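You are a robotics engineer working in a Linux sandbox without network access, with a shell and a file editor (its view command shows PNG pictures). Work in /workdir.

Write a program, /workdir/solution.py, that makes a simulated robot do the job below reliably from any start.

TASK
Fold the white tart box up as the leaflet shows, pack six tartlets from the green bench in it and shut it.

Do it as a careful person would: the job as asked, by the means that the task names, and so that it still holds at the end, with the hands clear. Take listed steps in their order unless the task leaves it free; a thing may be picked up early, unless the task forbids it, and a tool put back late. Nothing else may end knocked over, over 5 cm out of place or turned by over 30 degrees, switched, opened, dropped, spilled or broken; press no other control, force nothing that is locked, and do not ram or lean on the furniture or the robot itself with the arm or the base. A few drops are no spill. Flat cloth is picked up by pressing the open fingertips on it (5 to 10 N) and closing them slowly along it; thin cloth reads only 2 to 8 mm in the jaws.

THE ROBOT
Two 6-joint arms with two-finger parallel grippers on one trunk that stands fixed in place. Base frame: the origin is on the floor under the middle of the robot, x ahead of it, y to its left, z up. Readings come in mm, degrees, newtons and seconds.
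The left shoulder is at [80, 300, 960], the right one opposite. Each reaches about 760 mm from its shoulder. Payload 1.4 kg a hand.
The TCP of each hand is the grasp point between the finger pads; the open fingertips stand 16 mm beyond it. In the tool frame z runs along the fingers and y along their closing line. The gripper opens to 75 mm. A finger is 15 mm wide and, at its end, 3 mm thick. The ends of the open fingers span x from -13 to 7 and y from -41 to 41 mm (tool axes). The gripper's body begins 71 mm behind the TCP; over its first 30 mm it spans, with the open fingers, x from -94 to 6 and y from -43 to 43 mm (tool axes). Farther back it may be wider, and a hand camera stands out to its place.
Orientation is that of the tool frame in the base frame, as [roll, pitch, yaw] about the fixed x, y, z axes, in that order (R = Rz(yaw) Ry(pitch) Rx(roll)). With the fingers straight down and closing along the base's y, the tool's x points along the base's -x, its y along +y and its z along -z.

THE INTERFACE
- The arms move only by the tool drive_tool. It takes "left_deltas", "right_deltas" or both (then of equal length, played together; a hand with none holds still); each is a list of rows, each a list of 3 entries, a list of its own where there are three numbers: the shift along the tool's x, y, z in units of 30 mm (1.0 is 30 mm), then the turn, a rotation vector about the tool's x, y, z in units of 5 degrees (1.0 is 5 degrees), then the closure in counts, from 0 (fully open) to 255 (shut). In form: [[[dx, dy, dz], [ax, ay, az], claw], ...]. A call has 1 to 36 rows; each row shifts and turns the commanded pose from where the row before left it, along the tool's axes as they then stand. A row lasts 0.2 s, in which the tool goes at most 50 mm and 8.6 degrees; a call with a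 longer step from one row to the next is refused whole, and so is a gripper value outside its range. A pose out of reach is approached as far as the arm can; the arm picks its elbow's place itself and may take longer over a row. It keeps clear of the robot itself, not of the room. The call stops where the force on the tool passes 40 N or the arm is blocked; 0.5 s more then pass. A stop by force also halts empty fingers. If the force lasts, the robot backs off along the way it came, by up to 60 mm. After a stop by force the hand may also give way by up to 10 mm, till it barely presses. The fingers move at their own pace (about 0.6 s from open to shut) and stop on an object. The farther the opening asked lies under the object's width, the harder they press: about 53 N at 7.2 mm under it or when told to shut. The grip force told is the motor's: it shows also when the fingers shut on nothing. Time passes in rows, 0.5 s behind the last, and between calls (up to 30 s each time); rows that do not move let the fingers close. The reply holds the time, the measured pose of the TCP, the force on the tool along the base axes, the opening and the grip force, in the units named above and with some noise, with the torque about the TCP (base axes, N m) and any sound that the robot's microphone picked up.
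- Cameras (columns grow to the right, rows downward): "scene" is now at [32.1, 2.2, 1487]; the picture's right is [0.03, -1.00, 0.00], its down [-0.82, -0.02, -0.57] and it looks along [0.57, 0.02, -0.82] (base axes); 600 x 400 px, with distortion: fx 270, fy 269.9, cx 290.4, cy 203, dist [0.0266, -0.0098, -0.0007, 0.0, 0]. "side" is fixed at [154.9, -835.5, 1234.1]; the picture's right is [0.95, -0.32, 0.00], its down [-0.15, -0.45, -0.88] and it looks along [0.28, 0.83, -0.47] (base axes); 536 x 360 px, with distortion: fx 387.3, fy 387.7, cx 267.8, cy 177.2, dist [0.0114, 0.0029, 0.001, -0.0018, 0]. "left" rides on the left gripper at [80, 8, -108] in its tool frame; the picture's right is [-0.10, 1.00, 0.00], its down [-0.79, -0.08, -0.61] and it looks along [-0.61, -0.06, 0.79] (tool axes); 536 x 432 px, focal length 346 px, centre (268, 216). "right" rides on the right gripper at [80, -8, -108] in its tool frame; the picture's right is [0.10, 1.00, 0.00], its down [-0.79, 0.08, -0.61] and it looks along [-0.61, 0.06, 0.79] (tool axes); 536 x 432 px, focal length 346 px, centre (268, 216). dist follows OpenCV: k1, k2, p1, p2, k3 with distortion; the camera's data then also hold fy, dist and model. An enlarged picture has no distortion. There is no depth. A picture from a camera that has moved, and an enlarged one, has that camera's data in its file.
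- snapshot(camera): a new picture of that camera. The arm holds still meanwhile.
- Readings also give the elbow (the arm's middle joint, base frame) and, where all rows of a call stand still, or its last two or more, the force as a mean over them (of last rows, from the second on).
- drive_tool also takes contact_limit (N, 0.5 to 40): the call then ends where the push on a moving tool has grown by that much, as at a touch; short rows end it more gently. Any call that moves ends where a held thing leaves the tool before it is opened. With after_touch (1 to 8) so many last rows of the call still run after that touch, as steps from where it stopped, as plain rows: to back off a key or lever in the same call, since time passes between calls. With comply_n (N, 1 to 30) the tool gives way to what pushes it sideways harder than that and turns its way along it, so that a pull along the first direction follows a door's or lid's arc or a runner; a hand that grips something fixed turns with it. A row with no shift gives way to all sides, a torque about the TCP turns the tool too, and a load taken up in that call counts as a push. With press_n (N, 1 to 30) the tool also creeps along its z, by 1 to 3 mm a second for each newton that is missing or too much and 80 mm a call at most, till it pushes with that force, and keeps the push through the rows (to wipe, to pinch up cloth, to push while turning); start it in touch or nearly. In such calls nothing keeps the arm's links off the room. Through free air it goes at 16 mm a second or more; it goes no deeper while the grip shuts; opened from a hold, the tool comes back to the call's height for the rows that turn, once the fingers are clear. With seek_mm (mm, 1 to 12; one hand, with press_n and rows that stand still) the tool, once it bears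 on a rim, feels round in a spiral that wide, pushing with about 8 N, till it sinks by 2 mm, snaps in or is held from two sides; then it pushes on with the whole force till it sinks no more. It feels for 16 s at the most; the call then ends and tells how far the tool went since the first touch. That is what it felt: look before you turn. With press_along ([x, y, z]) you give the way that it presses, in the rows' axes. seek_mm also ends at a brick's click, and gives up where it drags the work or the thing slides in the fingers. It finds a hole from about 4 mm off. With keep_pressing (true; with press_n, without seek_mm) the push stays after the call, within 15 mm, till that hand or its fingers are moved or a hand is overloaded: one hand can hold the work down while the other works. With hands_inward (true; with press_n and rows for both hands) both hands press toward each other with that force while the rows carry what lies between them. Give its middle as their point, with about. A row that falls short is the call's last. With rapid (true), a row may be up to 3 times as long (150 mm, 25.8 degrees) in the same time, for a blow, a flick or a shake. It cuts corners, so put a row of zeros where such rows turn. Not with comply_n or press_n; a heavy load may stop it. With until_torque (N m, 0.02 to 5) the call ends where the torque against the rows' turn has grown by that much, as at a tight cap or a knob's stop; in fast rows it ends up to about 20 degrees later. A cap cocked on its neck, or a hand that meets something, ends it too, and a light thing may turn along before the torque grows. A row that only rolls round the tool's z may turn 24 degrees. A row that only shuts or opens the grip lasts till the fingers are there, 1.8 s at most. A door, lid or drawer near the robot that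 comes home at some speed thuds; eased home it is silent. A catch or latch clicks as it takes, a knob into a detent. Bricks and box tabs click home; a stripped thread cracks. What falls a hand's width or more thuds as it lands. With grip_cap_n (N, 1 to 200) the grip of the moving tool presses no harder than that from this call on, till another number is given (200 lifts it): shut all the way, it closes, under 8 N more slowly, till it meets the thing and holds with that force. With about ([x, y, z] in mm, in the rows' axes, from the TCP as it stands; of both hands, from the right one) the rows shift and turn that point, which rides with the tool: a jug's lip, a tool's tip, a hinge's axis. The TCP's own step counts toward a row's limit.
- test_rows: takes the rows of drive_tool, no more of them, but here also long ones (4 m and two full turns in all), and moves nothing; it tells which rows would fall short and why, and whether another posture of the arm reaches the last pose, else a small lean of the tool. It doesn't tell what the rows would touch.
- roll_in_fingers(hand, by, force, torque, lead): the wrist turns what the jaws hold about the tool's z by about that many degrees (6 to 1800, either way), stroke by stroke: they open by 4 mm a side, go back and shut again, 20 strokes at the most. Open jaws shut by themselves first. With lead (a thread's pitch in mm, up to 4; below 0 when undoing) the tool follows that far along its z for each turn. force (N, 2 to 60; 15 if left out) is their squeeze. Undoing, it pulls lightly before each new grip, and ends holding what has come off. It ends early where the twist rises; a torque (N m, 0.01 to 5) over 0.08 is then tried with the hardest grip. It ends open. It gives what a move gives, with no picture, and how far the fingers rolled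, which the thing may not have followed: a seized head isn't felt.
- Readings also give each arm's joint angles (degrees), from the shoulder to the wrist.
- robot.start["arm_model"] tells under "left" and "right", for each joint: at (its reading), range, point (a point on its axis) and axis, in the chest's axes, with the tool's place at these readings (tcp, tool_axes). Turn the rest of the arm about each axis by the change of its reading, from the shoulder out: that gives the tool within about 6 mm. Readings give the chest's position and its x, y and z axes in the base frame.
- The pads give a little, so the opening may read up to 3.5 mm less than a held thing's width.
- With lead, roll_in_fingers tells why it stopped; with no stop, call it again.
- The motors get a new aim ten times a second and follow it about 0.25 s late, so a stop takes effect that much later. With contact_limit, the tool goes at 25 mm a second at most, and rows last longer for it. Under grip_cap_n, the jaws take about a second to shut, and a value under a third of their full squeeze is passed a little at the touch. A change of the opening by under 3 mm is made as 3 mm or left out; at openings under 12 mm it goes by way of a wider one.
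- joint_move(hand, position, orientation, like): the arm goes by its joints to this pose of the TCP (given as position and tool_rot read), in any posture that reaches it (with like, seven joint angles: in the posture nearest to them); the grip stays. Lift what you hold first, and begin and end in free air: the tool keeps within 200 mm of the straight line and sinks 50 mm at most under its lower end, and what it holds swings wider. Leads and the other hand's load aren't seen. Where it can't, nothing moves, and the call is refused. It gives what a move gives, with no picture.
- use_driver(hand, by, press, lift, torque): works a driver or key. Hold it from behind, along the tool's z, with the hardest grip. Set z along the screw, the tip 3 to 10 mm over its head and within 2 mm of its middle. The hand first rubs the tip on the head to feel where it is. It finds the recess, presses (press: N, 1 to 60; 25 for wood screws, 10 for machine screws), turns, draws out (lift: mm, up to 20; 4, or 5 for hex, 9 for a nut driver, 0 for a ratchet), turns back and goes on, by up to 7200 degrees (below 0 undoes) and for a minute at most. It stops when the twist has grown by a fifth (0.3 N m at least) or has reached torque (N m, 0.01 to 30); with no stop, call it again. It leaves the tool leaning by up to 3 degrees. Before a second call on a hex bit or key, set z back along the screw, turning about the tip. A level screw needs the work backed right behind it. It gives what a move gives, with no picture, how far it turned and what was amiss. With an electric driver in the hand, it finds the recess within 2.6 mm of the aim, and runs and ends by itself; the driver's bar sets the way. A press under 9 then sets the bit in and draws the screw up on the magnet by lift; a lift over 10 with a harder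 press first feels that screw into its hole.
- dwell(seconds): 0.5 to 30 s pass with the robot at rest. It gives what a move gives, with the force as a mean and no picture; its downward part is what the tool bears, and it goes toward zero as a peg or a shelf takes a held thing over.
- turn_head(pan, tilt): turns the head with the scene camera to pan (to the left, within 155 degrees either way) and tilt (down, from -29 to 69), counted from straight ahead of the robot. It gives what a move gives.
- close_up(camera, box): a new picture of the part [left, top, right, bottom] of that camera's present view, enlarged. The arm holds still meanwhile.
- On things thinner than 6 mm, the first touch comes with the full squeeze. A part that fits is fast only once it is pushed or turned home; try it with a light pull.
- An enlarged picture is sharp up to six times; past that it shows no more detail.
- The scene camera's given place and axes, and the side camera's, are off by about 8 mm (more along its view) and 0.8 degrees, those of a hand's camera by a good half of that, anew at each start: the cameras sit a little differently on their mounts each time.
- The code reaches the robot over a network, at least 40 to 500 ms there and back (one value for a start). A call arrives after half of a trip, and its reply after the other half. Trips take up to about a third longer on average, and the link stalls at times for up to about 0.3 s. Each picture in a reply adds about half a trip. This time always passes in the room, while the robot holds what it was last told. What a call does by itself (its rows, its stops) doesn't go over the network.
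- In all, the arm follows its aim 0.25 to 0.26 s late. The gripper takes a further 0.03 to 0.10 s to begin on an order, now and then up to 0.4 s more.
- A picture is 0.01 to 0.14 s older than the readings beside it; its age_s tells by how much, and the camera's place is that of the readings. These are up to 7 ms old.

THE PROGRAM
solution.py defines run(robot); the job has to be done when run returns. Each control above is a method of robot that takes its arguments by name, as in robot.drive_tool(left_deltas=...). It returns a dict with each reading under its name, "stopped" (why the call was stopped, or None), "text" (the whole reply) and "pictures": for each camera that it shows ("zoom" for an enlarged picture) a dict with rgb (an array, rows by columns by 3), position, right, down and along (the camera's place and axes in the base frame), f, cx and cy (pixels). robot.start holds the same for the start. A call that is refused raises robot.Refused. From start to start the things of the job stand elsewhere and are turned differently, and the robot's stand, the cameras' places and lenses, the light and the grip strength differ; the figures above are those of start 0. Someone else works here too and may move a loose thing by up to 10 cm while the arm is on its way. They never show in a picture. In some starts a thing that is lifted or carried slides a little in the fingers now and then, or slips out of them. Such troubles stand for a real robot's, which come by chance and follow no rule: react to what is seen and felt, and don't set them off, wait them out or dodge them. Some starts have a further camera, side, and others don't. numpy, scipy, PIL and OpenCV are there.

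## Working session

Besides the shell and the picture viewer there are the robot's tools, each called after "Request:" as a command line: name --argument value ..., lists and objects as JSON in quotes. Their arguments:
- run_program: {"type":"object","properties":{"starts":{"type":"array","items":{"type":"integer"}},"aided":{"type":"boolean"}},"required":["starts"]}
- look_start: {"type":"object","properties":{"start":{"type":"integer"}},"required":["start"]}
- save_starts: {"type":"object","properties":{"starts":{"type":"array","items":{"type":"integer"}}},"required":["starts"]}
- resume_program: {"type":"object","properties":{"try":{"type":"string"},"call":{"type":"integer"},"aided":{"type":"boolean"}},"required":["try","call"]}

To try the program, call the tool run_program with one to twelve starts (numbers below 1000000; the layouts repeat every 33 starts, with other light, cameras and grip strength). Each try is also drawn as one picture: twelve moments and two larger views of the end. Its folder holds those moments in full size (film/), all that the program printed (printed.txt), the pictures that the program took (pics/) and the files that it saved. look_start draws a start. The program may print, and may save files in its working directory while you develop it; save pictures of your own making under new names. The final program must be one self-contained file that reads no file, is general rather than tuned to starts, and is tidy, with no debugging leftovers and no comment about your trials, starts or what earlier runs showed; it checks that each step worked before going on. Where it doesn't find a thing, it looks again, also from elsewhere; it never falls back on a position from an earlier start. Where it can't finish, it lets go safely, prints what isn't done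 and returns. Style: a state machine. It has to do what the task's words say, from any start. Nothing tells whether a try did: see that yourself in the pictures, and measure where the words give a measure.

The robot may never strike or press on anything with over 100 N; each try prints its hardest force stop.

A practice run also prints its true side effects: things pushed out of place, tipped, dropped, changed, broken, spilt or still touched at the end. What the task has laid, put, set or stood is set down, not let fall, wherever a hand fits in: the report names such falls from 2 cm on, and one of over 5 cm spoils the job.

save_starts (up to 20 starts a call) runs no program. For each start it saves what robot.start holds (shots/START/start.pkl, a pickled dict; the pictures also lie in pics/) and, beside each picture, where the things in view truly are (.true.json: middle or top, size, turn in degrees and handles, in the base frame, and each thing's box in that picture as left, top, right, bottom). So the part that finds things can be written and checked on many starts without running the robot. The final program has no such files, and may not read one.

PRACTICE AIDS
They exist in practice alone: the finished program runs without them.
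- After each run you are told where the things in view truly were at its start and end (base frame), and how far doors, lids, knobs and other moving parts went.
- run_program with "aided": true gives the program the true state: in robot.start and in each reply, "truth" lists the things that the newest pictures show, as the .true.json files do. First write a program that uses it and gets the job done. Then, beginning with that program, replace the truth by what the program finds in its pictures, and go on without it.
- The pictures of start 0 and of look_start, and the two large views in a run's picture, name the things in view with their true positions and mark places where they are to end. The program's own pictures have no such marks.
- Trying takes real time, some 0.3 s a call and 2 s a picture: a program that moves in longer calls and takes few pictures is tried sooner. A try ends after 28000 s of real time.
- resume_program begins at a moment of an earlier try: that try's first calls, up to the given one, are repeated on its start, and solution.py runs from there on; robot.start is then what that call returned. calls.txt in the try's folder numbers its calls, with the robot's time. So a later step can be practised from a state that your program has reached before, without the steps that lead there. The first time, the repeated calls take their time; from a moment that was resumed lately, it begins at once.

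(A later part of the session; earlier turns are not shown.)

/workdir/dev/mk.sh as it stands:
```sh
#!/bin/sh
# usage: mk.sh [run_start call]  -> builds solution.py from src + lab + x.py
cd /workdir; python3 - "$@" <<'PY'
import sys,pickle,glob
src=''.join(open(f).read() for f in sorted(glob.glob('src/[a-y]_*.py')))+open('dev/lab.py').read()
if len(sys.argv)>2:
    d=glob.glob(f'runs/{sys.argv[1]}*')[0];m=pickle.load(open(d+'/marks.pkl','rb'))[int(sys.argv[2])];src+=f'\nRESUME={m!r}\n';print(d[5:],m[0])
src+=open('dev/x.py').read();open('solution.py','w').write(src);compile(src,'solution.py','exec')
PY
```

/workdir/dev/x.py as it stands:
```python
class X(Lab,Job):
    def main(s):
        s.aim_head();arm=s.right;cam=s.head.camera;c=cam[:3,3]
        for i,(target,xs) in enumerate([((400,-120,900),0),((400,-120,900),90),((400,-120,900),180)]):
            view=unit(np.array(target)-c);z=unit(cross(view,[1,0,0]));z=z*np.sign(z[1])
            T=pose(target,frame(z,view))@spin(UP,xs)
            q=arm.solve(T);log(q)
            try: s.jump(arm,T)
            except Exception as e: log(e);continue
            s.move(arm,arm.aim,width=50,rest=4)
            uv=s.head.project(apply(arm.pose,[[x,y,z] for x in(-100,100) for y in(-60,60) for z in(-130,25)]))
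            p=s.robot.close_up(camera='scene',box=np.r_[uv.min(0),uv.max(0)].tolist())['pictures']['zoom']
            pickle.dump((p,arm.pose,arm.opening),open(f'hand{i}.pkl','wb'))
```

```bash
cd /workdir && cat src/c_eyes.py src/e_sight.py
```

```text
# ------------------------------------------------------------------ seeing the box

NAMES = list(PANELS)
CARRIES = np.array([[other in hanging_on(name) for other in NAMES] for name in NAMES])
CHART_CORNER = np.array([-170, -200])
RIM_SPACING = 8.


def draw_chart():
    """The flat blank at a millimetre a cell; each cell holds the number of its panel, or -1."""
    chart = np.full((530, 340), -1, np.int16)
    for index, name in enumerate(NAMES):
        cv2.fillPoly(chart, [np.round((OUTLINES[name][:, :2] - CHART_CORNER) * 8).astype(np.int32)], index, shift=3)
    return chart


CHART = draw_chart()


def panel_at(points):
    cells = np.clip(points[..., :2] - CHART_CORNER + .5, 0, np.array(CHART.shape[::-1]) - 1).astype(int)
    return CHART[cells[..., 1], cells[..., 0]]


def rim_marks():
    """Points round each panel: the panel, the point, the way along the rim, the way out, and the panel across a crease."""
    marks = []
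    for index, name in enumerate(NAMES):
        outline = OUTLINES[name]
        for a, b in zip(outline, np.roll(outline, -1, 0)):
            length, along = np.linalg.norm(b - a), unit(b - a)
            out = cross(along, UP) * np.sign(cv2.contourArea(outline[:, :2].astype(np.float32), True))
            count = round((length - 4) / RIM_SPACING)
            for t in np.arange(count) + .5:
                point = a + along * (2 + t * (length - 4) / count)
                other = panel_at(point + 2 * out)
                joined = other >= 0 and (PANELS[name][0] == NAMES[other] or PANELS[NAMES[other]][0] == name)
                marks.append((index, point, along, out, other if joined else -1))
    return [np.array(column) for column in zip(*marks)]


RIM_PANEL, RIM_POINT, RIM_ALONG, RIM_OUT, RIM_JOINED = rim_marks()


def camera_pose(picture):
    return pose(picture['position'], frame(picture['along'], picture['right']))


def sample(image, uv):
    uv = np.asarray(uv, np.float32)
    flat = uv.reshape(-1, uv.shape[-2], 2)
    return cv2.remap(image, flat, None, cv2.INTER_LINEAR).reshape(uv.shape[:-1] + image.shape[2:])


def nudged(T, step):
    """A pose shifted and turned about its own origin, both along the base's axes."""
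    return pose(T[:3, 3] + step[:3], from_rotvec(step[3:6]) @ T[:3, :3])


def offset(A, B):
    """The step that nudges A onto B."""
    return np.r_[B[:3, 3] - A[:3, 3], rotvec(B[:3, :3] @ A[:3, :3].T)]


def crowding(uv, way, spacing, darkening):
    """How many rims lie on the same edge of the picture as each rim point."""
    i, j = cKDTree(uv).query_pairs(np.percentile(spacing, 90) + 1, output_type='ndarray').T
    step, facing = uv[j] - uv[i], (way[i] * way[j]).sum(1)
    beside, ahead = (step * way[i]).sum(1), (step[:, 0] * way[i, 1] - step[:, 1] * way[i, 0]) / spacing[i, 0]
    share = np.clip(2 - np.abs(beside) / 2.5, 0, 1) * np.clip(1 - np.abs(ahead), 0, 1)
    share *= (np.abs(facing) > .9) & (facing * darkening[i] * darkening[j] >= 0)
    return 1 + np.bincount(np.r_[i, j], np.r_[share, share], len(uv))


class Lens:
    """Where a camera stands and how it maps points to pixels."""

    def __init__(self, picture, camera):
        self.camera, self.f, self.centre = camera, picture['f'], np.array([picture['cx'], picture['cy']])
        self.size = np.array(picture['rgb'].shape[1::-1])

    def project(self, points):
        local = (points - self.camera[:3, 3]) @ self.camera[:3, :3]
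        return self.centre + self.f * local[..., :2] / np.maximum(local[..., 2:], 1)


class View(Lens):
    """A picture without distortion."""

    def __init__(self, picture, camera):
        super().__init__(picture, camera)
        colour = cv2.GaussianBlur(picture['rgb'].astype(np.float32), (0, 0), .9) + 8
        light = colour.min(2)
        self.colour = np.log(colour)
        self.slope = np.dstack(np.gradient(light)[::-1]) / cv2.blur(cv2.dilate(light, np.ones((11, 11))), (5, 5))[..., None]
        self.open = np.zeros(light.shape, np.float32)
        self.open[4:-4, 4:-4] = 1

    def plan(self, xs, ys, height):
        """How green, how red and how light a level grid of points is, and whether each is in sight."""
        uv = self.project(np.stack(np.meshgrid(xs, ys, height, indexing='ij'), -1)[:, :, 0])
        red, green, blue = sample(self.colour, uv).transpose(2, 0, 1)
        return green - (red + blue) / 2, red - green, green, sample(self.open, uv) > .5

    def hide(self, balls):
        for *middle, radius in balls:
            depth = (middle - self.camera[:3, 3]) @ self.camera[:3, 2]
            if depth > radius:
                cv2.circle(self.open, self.project(np.array(middle)).astype(int).tolist(), int(self.f * (radius + 7) / depth), 0, -1)

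    def rims(self, box):
        """The points of the box's rims that this camera sees, and how each of them should look."""
        motions = np.array([box.panel(name) for name in NAMES])
        turns, places, eye = motions[:, :3, :3], motions[:, :3, 3], self.camera[:3, 3]
        points, along, out = (np.einsum('nij,nj->ni', turns[RIM_PANEL], v) for v in (RIM_POINT, RIM_ALONG, RIM_OUT))
        points, normal = points + places[RIM_PANEL], turns[RIM_PANEL, :, 2]
        back = eye - points
        back /= np.linalg.norm(back, axis=1)[:, None]
        across = np.cross(along, back)
        length = np.linalg.norm(across, axis=1)
        across *= (np.sign((across * out).sum(1) + 1e-9) / length)[:, None]
        face = normal * np.sign((normal * back).sum(1))[:, None] * CARD / 2
        eyes = np.einsum('pji,pj->pi', turns, eye - places)

        def pierced(targets):
            """How far before the targets their lines of sight pass through each panel; -inf where they miss it."""
            rays = (targets - eye) @ turns
            part = (CARD / 2 - eyes[:, 2:]) / (rays[..., 2] + 1e-9)
            hit = panel_at(eyes[:, None] + rays * part[..., None]) == np.arange(len(NAMES))[:, None]
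            hit[RIM_PANEL, np.arange(len(targets))] = False
            return np.where(hit, (1 - part) * np.linalg.norm(targets - eye, axis=1), -np.inf).max(0)

        beside = pierced(points + 4 * across)
        cut, backed = RIM_JOINED < 0, beside > -np.inf
        folded = (normal * turns[RIM_JOINED, :, 2]).sum(1) < cos(30)
        seen = (pierced(points + face - across) < 2.5) & (cut | folded) & ((beside < 4) | ~cut)
        edge_on = (out * back).sum(1) > .4
        kinds = [(seen & ~backed, 1, 1, 1.), (seen & backed & cut & edge_on, 1, 1, .8), (seen & backed & cut & edge_on, -1, -1, .8),
                 (seen & backed & cut & ~edge_on, 1, 0, .6), (seen & backed & ~cut, 1, 0, .25)]
        index = np.concatenate([np.flatnonzero(kind[0]) for kind in kinds])
        side, darkening, weight = np.repeat([kind[1:] for kind in kinds], [kind[0].sum() for kind in kinds], axis=0).T
        points = points[index] + face[index] * side[:, None]
        uv = self.project(points)
        way = self.project(points + RIM_SPACING * along[index]) - uv
        spacing = np.linalg.norm(way, axis=1)[:, None]
        way = np.c_[way[:, 1], -way[:, 0]] / spacing
        way *= np.sign(((self.project(points + across[index]) - uv) * way).sum(1))[:, None]
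        weight = weight * length[index] / crowding(uv, way, spacing, darkening)
        return dict(panel=RIM_PANEL[index], points=points, uv=uv, way=way, darkening=darkening, weight=weight)

    def contrast(self, rims, steps):
        """How well, from 0 to 1, the picture shows each rim point so many pixels farther out."""
        spots = rims['uv'][:, None] + rims['way'][:, None] * np.asarray(steps)[:, None]
        fall = -(sample(self.slope, spots) * rims['way'][:, None]).sum(2)
        sign = rims['darkening'][:, None]
        fall = np.maximum(np.where(sign == 0, np.abs(fall), sign * fall), 0)
        return fall / (fall + np.where(sign == 0, .022, .04)) * sample(self.open, spots)

    def agreement(self, box, slack=2):
        """How much of the box the picture bears out, and how much of it should show."""
        rims = self.rims(box)
        weight = rims['weight'] * sample(self.open, rims['uv'])
        return weight @ (self.contrast(rims, np.arange(-slack, slack + 1)).max(1) - .35), weight.sum()

    def shifted(self, box, reach):
        """The best agreement that a shift of the box over the bench gives, and the box so shifted."""
        rims = {key: value[::2] for key, value in self.rims(box).items()}
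        angle, wide = np.degrees(np.arctan2(rims['way'][:, 1], rims['way'][:, 0])), np.ones((5, 5), np.uint8)
        steps = np.arange(-reach, reach + 1, min(4, 3.5 * np.linalg.norm(box.place[:3, 3] - self.camera[:3, 3]) / self.f + .8))
        moves = np.stack(np.meshgrid(steps, steps, 0.), -1).reshape(-1, 3)
        total = np.zeros(len(moves))
        for sector in range(0, 360, 30):
            chosen = (np.abs(wrap(angle - sector)) <= 15) & (rims['darkening'] > 0)
            if chosen.any():
                fall = cv2.dilate(np.maximum(self.slope @ -heading(sector)[:2].astype(np.float32), 0), wide)
                votes = (fall / (fall + .04) - .35) * self.open
                total += sample(votes, self.project(rims['points'][chosen] + moves[:, None])) @ rims['weight'][chosen]
        return total.max(), box.moved(shift(*moves[total.argmax()]) @ box.place)

    def fit(self, box, expected, spread, ranges=(8, 6, 4, 3, 2, 2)):
        """Draws the box onto the picture's edges. spread: how far the six of its place and each angle may be from the expected."""
        for reach in ranges:
            rims = self.rims(box)
            steps = np.arange(-reach - 1, reach + 1.1, .5)
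            contrast = self.contrast(rims, steps)
            peaks = (contrast[:, 1:-1] >= contrast[:, :-2]) & (contrast[:, 1:-1] > contrast[:, 2:])
            at = (peaks * contrast[:, 1:-1] * (1 - .3 * (steps[1:-1] / (reach + 1)) ** 2)).argmax(1)
            before, peak, after = (contrast[np.arange(len(at)), at + i] for i in range(3))
            miss = steps[at + 1] + np.clip((before - after) / np.minimum(before - 2 * peak + after, -1e-6), -1, 1) / 4
            trust = rims['weight'] * np.clip(peak - .3, 0, .5) * peaks.any(1) * (contrast[:, 1:-1].max(1) > 0)
            points = rims['points']
            ways = [np.tile(axis, (len(points), 1)) for axis in np.eye(3)]
            ways += [np.radians(np.cross(axis, points - box.place[:3, 3])) for axis in np.eye(3)]
            for index, name in enumerate(NAMES[1:], 1):
                crease = box.crease(name)
                ways.append(np.radians(np.cross(points - crease[:3, 3], crease[:3, 1])) * CARRIES[index, rims['panel'], None])
            slopes = ((self.project(points + np.array(ways)) - rims['uv']) * rims['way']).sum(2).T
            astray = np.r_[offset(box.place, expected.place), [expected.angles[name] - box.angles[name] for name in NAMES[1:]]]
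            step = np.zeros(len(spread))
            for softness in reach, reach / 2, reach / 3, reach / 3:
                weights = trust / (1 + ((miss - slopes @ step) / softness) ** 2) / (reach / 2) ** 2
                doubt = np.linalg.inv(slopes.T * weights @ slopes + np.diag(spread ** -2.))
                step = doubt @ (slopes.T * weights @ miss + astray / spread ** 2)
            box = Box(nudged(box.place, step), {name: box.angles[name] + more for name, more in zip(NAMES[1:], step[6:])})
        return box, doubt
# ------------------------------------------------------------------ finding things

FILLING_HEIGHT = 15.
TARTLET = np.array([(r * cos(a), r * sin(a), z) for r, z in ((19.2, 0), (23.7, 16)) for a in range(0, 360, 6)])
HEAD_VIEWS = [(-5, 58), (6, 54), (-16, 61)]
FLAT = np.r_[60, 60, 60, 8, 8, 8, np.full(len(NAMES) - 1, .01)]
# How far, in mm and degrees, the robot may be from its drawings: the scene camera, and an arm's joints, foot and camera.
SCENE_SPREAD = np.array([6, 6, 9, .6, .6, .6])
ARM_SPREAD = np.array([1, 1, 1, 2.5, 2.5, 2.5, 5, 5, 5, .5, .5, .5, 4, 4, 4, .5, .5, .5])
TRUNK_SAG = np.array([0, 0, 0, 0, -.8, 0])


def small_move(step):
    return nudged(np.eye(4), step)


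def mounting(hand, step):
    return nudged(shift(*arm_base(hand)), step + TRUNK_SAG) @ shift(*-arm_base(hand))


def in_hand_view(uv):
    """Which pixels of a hand's camera the shut fingers leave free."""
    u, v = uv[..., 0], uv[..., 1]
    return (u > 0) & (u < 536) & (v > 0) & (v < 335) & (np.abs(u - 268) > np.minimum((v - 148) * .74, 130))


def green_level(greenness, seen):
    """The greenness that parts the bench from all else."""
    return np.percentile(greenness[seen], 93) - .11


def blank_in(view):
    """The flat blank, roughly, from its outline against the bench."""
    greenness, _, light, seen = view.plan(PLAN_X, PLAN_Y, BENCH)
    green = greenness > green_level(greenness, seen)
    white = ~green & (light > np.median(light[green & seen]) - .1)
    image = np.pad(np.where(white, 1, -1) * seen, 60).astype(np.float32)
    found = []
    for yaw in range(0, 360, 3):
        inside = np.zeros((181, 181), np.uint8)
        for outline in OUTLINES.values():
            cv2.fillPoly(inside, [np.round((outline @ turn(UP, yaw).T)[:, 1::-1] / CELL + 90).astype(np.int32)], 1)
        band = cv2.dilate(inside, np.ones((9, 9))) - inside
        template = (inside / inside.sum() - band / band.sum()).astype(np.float32)
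        _, score, _, (j, i) = cv2.minMaxLoc(cv2.matchTemplate(image, template, cv2.TM_CCORR))
        found.append((score, PLAN_X[0] + (i + 30) * CELL, PLAN_Y[0] + (j + 30) * CELL, yaw))
    return Box(lying(*max(found)[1:]))


def tartlet_fit(view, foot, sink=.01):
    """Draws a tartlet onto the outline of its crust. Gives the middle of its foot, whose height may be off by sink."""
    crust, start = view.colour[..., 0] - view.colour[..., 2], foot
    ways, spread = np.array([heading(a)[:2] for a in range(0, 360, 10)]), np.array([20, 20, sink])
    for reach in np.array([8, 5, 3, 2]) * view.f / np.linalg.norm(foot - view.camera[:3, 3]):
        points = foot + TARTLET[(view.project(foot + TARTLET) @ ways.T).argmax(0)]
        uv, steps = view.project(points), np.arange(-reach - 2, reach + 2.1, .5)
        spots = uv[:, None] + ways[:, None] * steps[:, None]
        profile = sample(crust, spots)
        fall = np.maximum(profile[:, :-6] - profile[:, 6:], 0) * (profile[:, 6:] < np.percentile(profile, 25) + .35)
        fall *= sample(view.open, spots)[:, 3:-3] * (fall > .6 * fall.max(1)[:, None])
        miss = fall @ steps[3:-3] / (fall.sum(1) + 1e-6)
        slopes = ((view.project(points + np.eye(3)[:, None]) - uv) * ways).sum(2).T
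        step = np.zeros(3)
        for softness in reach, reach / 2, reach / 3:
            weights = np.clip(fall.max(1) - .1, 0, .3) / (1 + ((miss - slopes @ step) / softness) ** 2)
            step = np.linalg.solve(slopes.T * weights @ slopes + np.diag(spread ** -2.), slopes.T * weights @ miss + (start - foot) / spread ** 2)
        foot = foot + step
    return foot


def tartlets_in(view, xs, ys, ground=BENCH):
    """The middles (x, y) of the tartlets over a grid, found by their red fruit."""
    cell = xs[1] - xs[0]
    _, redness, _, seen = view.plan(xs, ys, ground + FILLING_HEIGHT)
    red = (seen & (redness > np.percentile(redness[seen], 20) + .57)).astype(np.float32)
    i, j = np.indices((2 * round(34 / cell) + 1,) * 2) - round(34 / cell)
    inner, outer = np.hypot(i, j) * cell < 19, (np.hypot(i, j) * cell > 28) & (np.hypot(i, j) * cell < 34)
    score = cv2.filter2D(red, -1, inner / inner.sum() - outer / outer.sum(), borderType=cv2.BORDER_CONSTANT)
    spots = []
    while score.max() > .25:
        i, j = np.unravel_index(score.argmax(), score.shape)
        spots.append(tartlet_fit(view, np.array([xs[i], ys[j], ground]))[:2])
        cv2.circle(score, (int(j), int(i)), round(34 / cell), 0, -1)
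    return spots


def tartlet_balls(spots, ground=BENCH):
    ring = [(0, 0, 9, 11)] + [(14.5 * cos(a), 14.5 * sin(a), 9, 11) for a in range(0, 360, 45)]
    return np.array([np.add([*spot, ground, 0], ball) for spot in spots for ball in ring]).reshape(-1, 4)


class Sight(Rig):
    """Keeps track of the box (self.box), the tartlets and the bench."""

    def __init__(self, robot):
        super().__init__(robot)
        self.eyes = {hand: invert(read_pose(robot.start, hand)) @ camera_pose(robot.start['pictures'][hand]) for hand in SIGN}
        self.eye_errors = dict.fromkeys(('scene', *SIGN), np.eye(4))
        self.box = self.before = self.head = None
        self.unsure, self.tartlets, self.awkward, self.head_turns = (), [], [], 0

    def things(self):
        card = np.vstack([box.points() for box in (self.box, self.before) if box] + [[0, 0, BENCH]])
        return np.vstack([np.c_[card, np.full(len(card), 2.)], tartlet_balls(self.tartlets)])

    def reach(self, arm, T, width):
        self.travel(arm, T, width, self.things())
        if arm.adrift:
            with suppress(self.robot.Refused):
                self.jump(arm, T)

    def park(self, arm):
        """Takes a hand out of the scene camera's way."""
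        T = pose([245, 485 * SIGN[arm.hand], 955], frame(-UP, [-1, -.5 * SIGN[arm.hand], 0]))
        if apart(arm.aim, T)[0] > 30:
            self.reach(arm, T, arm.width)

    def enlarge(self, points, margin):
        """A close-up by the scene camera of these points and what is round them."""
        uv = self.head.project(np.vstack([points + [x, y, 0] for x in (-margin, margin) for y in (-margin, margin)]))
        box = np.r_[np.maximum(uv.min(0), 0), np.minimum(uv.max(0), self.head.size)]
        picture = self.robot.close_up(camera='scene', box=box.tolist())['pictures']['zoom']
        view = View(picture, camera_pose(picture) @ self.eye_errors['scene'])
        for arm in self.left, self.right:
            view.hide(arm.balls(arm.pose, arm.opening))
        return view

    def overview(self):
        return self.enlarge(np.array([[x, y, BENCH] for x in (240, 780) for y in (-650, 400)]), 20)

    def flat_fit(self, view, box, reach, turns):
        """The flat blank as a camera sees it, how doubtful that is, and how well it agrees."""
        _, box = max((view.shifted(box.moved(box.place @ spin(UP, yaw)), reach) for yaw in turns), key=lambda found: found[0])
        box, doubt = view.fit(box, box, FLAT, (12, 8, 6, 4, 3, 2, 2))
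        agreed, shown = view.agreement(box)
        return box, doubt[:6, :6], agreed / (shown + 10)

    def aim_head(self):
        """Turns the head to the next of its views of the bench."""
        pan, tilt = HEAD_VIEWS[self.head_turns % len(HEAD_VIEWS)]
        self.head_turns += 1
        self.take(self.robot.turn_head(pan=pan, tilt=tilt))
        picture = self.robot.snapshot(camera='scene')['pictures']['scene']
        self.head = Lens(picture, camera_pose(picture))

    def find_blank(self):
        rough = blank_in(self.overview())
        view = self.enlarge(rough.points(), 35)
        box, doubt, agreement = self.flat_fit(view, rough, 24, (-3, 0, 3))
        log('blank', rough.place[:2, 3], bearing(rough.place[:, 0]), offset(rough.place, box.place), agreement * 100)
        if agreement < .3:
            raise Setback('the flat box is not to be seen')
        self.box = Box(levelled(box.place))
        self.sightings = [('scene', view.camera @ invert(self.eye_errors['scene']), view.camera, box.place, doubt)]
        self.adjust()
        self.chart_bench()

    def adjust(self):
        """Finds the blank's place and the errors of the cameras and the arms that best explain all sightings of the blank."""
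        start, spread = self.box.place, np.r_[100, 100, 30, SCENE_SPREAD, ARM_SPREAD, ARM_SPREAD]

        def unpack(x):
            return nudged(start, np.r_[x[:2], 0, 0, 0, x[2]]), small_move(x[3:9]), {'left': x[9:27], 'right': x[27:]}

        def misses(x):
            place, scene, arms = unpack(x)
            rows = []
            for (name, read, assumed, seen, _), scale in zip(self.sightings, scales):
                camera = read @ scene if name == 'scene' else (
                    mounting(name, arms[name][6:12]) @ forward(name, read + arms[name][:6]) @ self.eyes[name] @ small_move(arms[name][12:]))
                miss = scale @ offset(seen, assumed @ invert(camera) @ place)
                rows.append(miss / (1 + miss @ miss / 40) ** .4)
            return np.concatenate(rows + [x / spread])

        play = np.diag([.8, .8, .8, .15, .15, .15]) ** 2
        scales = [np.linalg.inv(np.linalg.cholesky(doubt + play / (25 if name == 'scene' else 1))) for name, *_, doubt in self.sightings]
        result = least_squares(misses, np.zeros(len(spread)), x_scale=spread, ftol=1e-4)
        place, self.eye_errors['scene'], arms = unpack(result.x)
        self.box = Box(place)
        for arm in self.left, self.right:
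            errors = arms[arm.hand]
            arm.offsets, arm.mount, self.eye_errors[arm.hand] = errors[:6], mounting(arm.hand, errors[6:12]), small_move(errors[12:])
        self.result = result

    def chart_bench(self):
        """Maps the green bench: its free top, its near edge, and the fence that the leaflet and the wall make behind it."""
        view = self.overview()
        greenness, _, _, seen = view.plan(PLAN_X, PLAN_Y, BENCH)
        green = cv2.medianBlur((seen & (greenness > green_level(greenness, seen))).astype(np.uint8), 3)
        top = green.copy()
        for outline in OUTLINES.values():
            cells = np.round((apply(self.box.place, outline)[:, 1::-1] - [PLAN_Y[0], PLAN_X[0]]) / CELL).astype(np.int32)
            cv2.polylines(cv2.fillPoly(top, [cells], 1), [cells], True, 1, 3)
        spots = tartlets_in(view, np.arange(180, 800, 2.), np.arange(-400, 500, 2.))
        for x, y in spots:
            cv2.circle(top, [round((y - PLAN_Y[0]) / CELL), round((x - PLAN_X[0]) / CELL)], round(42 / CELL), 1, -1)
        _, parts = cv2.connectedComponents(cv2.morphologyEx(top, cv2.MORPH_CLOSE, np.ones((3, 3))))
        top = parts == parts[tuple(np.round((self.box.place[:2, 3] - [PLAN_X[0], PLAN_Y[0]]) / CELL).astype(int))]
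        columns = top.sum(0) * CELL > 150
        self.edge = np.median(PLAN_X[top.argmax(0)][columns]) + 8
        self.bench = top & (PLAN_X > self.edge)[:, None]
        backs = np.where(columns & (PLAN_Y > -600), PLAN_X[len(PLAN_X) - 1 - top[::-1].argmax(0)], PLAN_X[-1])
        self.left.fence = self.right.fence = minimum_filter1d(median_filter(backs, 15), 9)
        self.find_tartlets()

    def on_bench(self, spot, margin):
        i, j = np.round((spot - [PLAN_X[0], PLAN_Y[0]]) / CELL).astype(int)
        cells = round(margin / CELL)
        return min(i, j) >= cells and self.bench[i - cells:i + cells + 1, j - cells:j + cells + 1].all()

    def find_tartlets(self):
        xs, ys = np.arange(self.edge - 20, 800, 1.5), np.arange(-350, PLAN_Y[self.bench.any(0)].max(), 1.5)
        view = self.enlarge(np.array([[x, y, BENCH] for x in xs[[0, -1]] for y in ys[[0, -1]]]), 10)
        self.tartlets = [spot for spot in tartlets_in(view, xs, ys, BENCH + 1) if self.on_bench(spot, 0)]

    def hand_view(self, arm):
        """A picture by a hand's camera, and the joints' readings that go with it."""
        picture = self.robot.snapshot(camera=arm.hand)['pictures'][arm.hand]
        q = inverse(arm.hand, camera_pose(picture) @ invert(self.eyes[arm.hand]))
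        return View(picture, arm.place(q) @ self.eyes[arm.hand] @ self.eye_errors[arm.hand]), q

    def viewpoints(self, arm, count):
        """Poses, as unlike each other as may be, from which a hand's camera sees much of the flat blank."""
        dice, eye, other = np.random.default_rng(self.head_turns), self.eyes[arm.hand], self.other(arm)
        lens, rim = Lens(self.robot.start['pictures'][arm.hand], eye), apply(self.box.place, RIM_POINT[RIM_JOINED < 0][::4])
        found = []
        for _ in range(6000):
            R = from_rotvec([*dice.normal(0, 30, 2), 0]) @ frame(-UP, heading(dice.uniform(0, 360)))
            target = apply(self.box.place, [dice.uniform(-60, 60), dice.uniform(-120, 220), 0])
            T = pose(target - R @ (eye[:3, 3] + dice.uniform(240, 420) * unit([-.45, 0, .89])), R)
            if T[2, 3] > BENCH + 70 and (R @ eye[:3, 2])[2] < -.6 and in_hand_view(lens.project(apply(invert(T), rim))).mean() > .5:
                if arm.room(T, 0, other) > 8 and arm.solve(T)[1] > -25 and arm.solve(T)[2] < 145:
                    found.append(arm.solve(T))
        chosen = found[:1]
        while len(chosen) < min(count, len(found)):
            chosen.append(found[cdist(found, chosen, w=[2, 2, 1, 1, 1, .4], metric='euclidean').min(1).argmax()])
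        return [arm.place(q) for q in sorted(chosen, key=lambda q: q[5])]

    def calibrate(self):
        """Lets each hand look at the blank from many sides, to learn where the hand truly is."""
        for arm in self.right, self.left:
            good = 0
            for T in self.viewpoints(arm, 11):
                try:
                    self.reach(arm, T, 0)
                except Setback:
                    continue
                self.take(self.robot.dwell(seconds=.6))
                view, q = self.hand_view(arm)
                view.open *= in_hand_view(np.stack(np.meshgrid(*map(np.arange, view.size)), -1))
                box, doubt, agreement = self.flat_fit(view, self.box, 20 if good > 2 else 56, (-2, 0, 2) if good > 2 else range(-6, 7, 2))
                if agreement > .3:
                    good += 1
                    self.sightings.append((arm.hand, q, view.camera, box.place, doubt))
                    if good < 5:
                        self.adjust()
            self.park(arm)
            if good < 6:
                raise Setback(f'the {arm.hand} camera did not see the box often enough')
        self.adjust()
        box, _, agreement = self.flat_fit(self.enlarge(self.box.points(), 35), self.box, 24, (0,))
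        if agreement < .3 or apart(self.box.place, box.place)[0] > 4:
            raise Setback('the box was moved while the hands looked at it')
        self.chart_bench()

    def expect(self, box, *unsure):
        """Notes what the box should be like after the coming move, and which of its angles are then to be measured."""
        self.before, self.box, self.unsure = self.before or self.box, box, tuple(dict.fromkeys(self.unsure + unsure))

    def match(self, view, guess, reach, turns, lifted):
        spread = np.r_[15, 15, (10, 5, 5) if lifted else (.7, .15, .15), 4, [12 if name in self.unsure else 2 for name in NAMES[1:]]]
        _, box = max((view.shifted(guess.moved(guess.place @ spin(UP, yaw)), reach) for yaw in turns), key=lambda found: found[0])
        for ranges in (8, 6, 4), (5, 4, 3, 2, 2):
            for name in self.unsure:
                ends = [state.angles[name] for state in (self.before, self.box)]
                trials = [box.bent({name: angle}) for angle in np.arange(max(min(ends) - 15, -12), max(ends) + 22, 2.5)]
                box = max(trials, key=lambda trial: view.agreement(trial)[0] - abs(trial.angles[name] - guess.angles[name]) / 60)
            settled = guess.bent({name: box.angles[name] for name in self.unsure})
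            box, _ = view.fit(box, settled.moved(guess.place if lifted else levelled(box.place)), spread, ranges)
        return (*view.agreement(box), box if lifted else box.moved(levelled(box.place)))

    def look(self, lifted=False):
        """Finds the box and its angles anew: first near where it should be, then farther off."""
        def search(guesses, reach, turns):
            view = self.enlarge(np.vstack([box.points() for box in guesses]), reach + 10)
            agreed, shown, box = max((self.match(view, guess, reach, turns, lifted) for guess in guesses), key=lambda found: found[0])
            self.report(view, box, agreed, shown, lifted)
            return agreed / (shown + 10), box

        states = [box for box in (self.box, self.before) if box]
        found = [search(states, 28, (-4, 0, 4))]
        for reach, turns in (132, range(-40, 41, 4)), (280, range(-70, 71, 5)):
            if max(agreement for agreement, _ in found) < .24:
                place = search(states, reach, turns)[1].place
                found.append(search([state.moved(place) for state in states], 28, (-4, 0, 4)))
        agreement, box = max(found, key=lambda item: item[0])
        if agreement < .19:
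            raise Setback('the box cannot be made out')
        self.box, self.before, self.unsure = box, None, ()

    def confirm(self):
        """Makes sure, with a hand about to touch it, that the box still is where it was seen."""
        view = self.enlarge(self.box.points(), 38)
        agreed, shown, box = self.match(view, self.box, 28, (0,), False)
        self.report(view, box, agreed, shown, 'confirm')
        distance, angle = apart(self.box.place, box.place)
        if shown > 40 and (agreed < .15 * shown or distance > 7 or angle > 4):
            raise Setback('the box is not where it was')
```

```bash
cd /workdir && printf 'class X(Lab,Job):\n    def main(s): s.work()\n' > dev/x.py && dev/mk.sh && (nohup python3 dev/dry.py > /tmp/dry_all.txt 2>&1 &)
```

```text
(no output)
```

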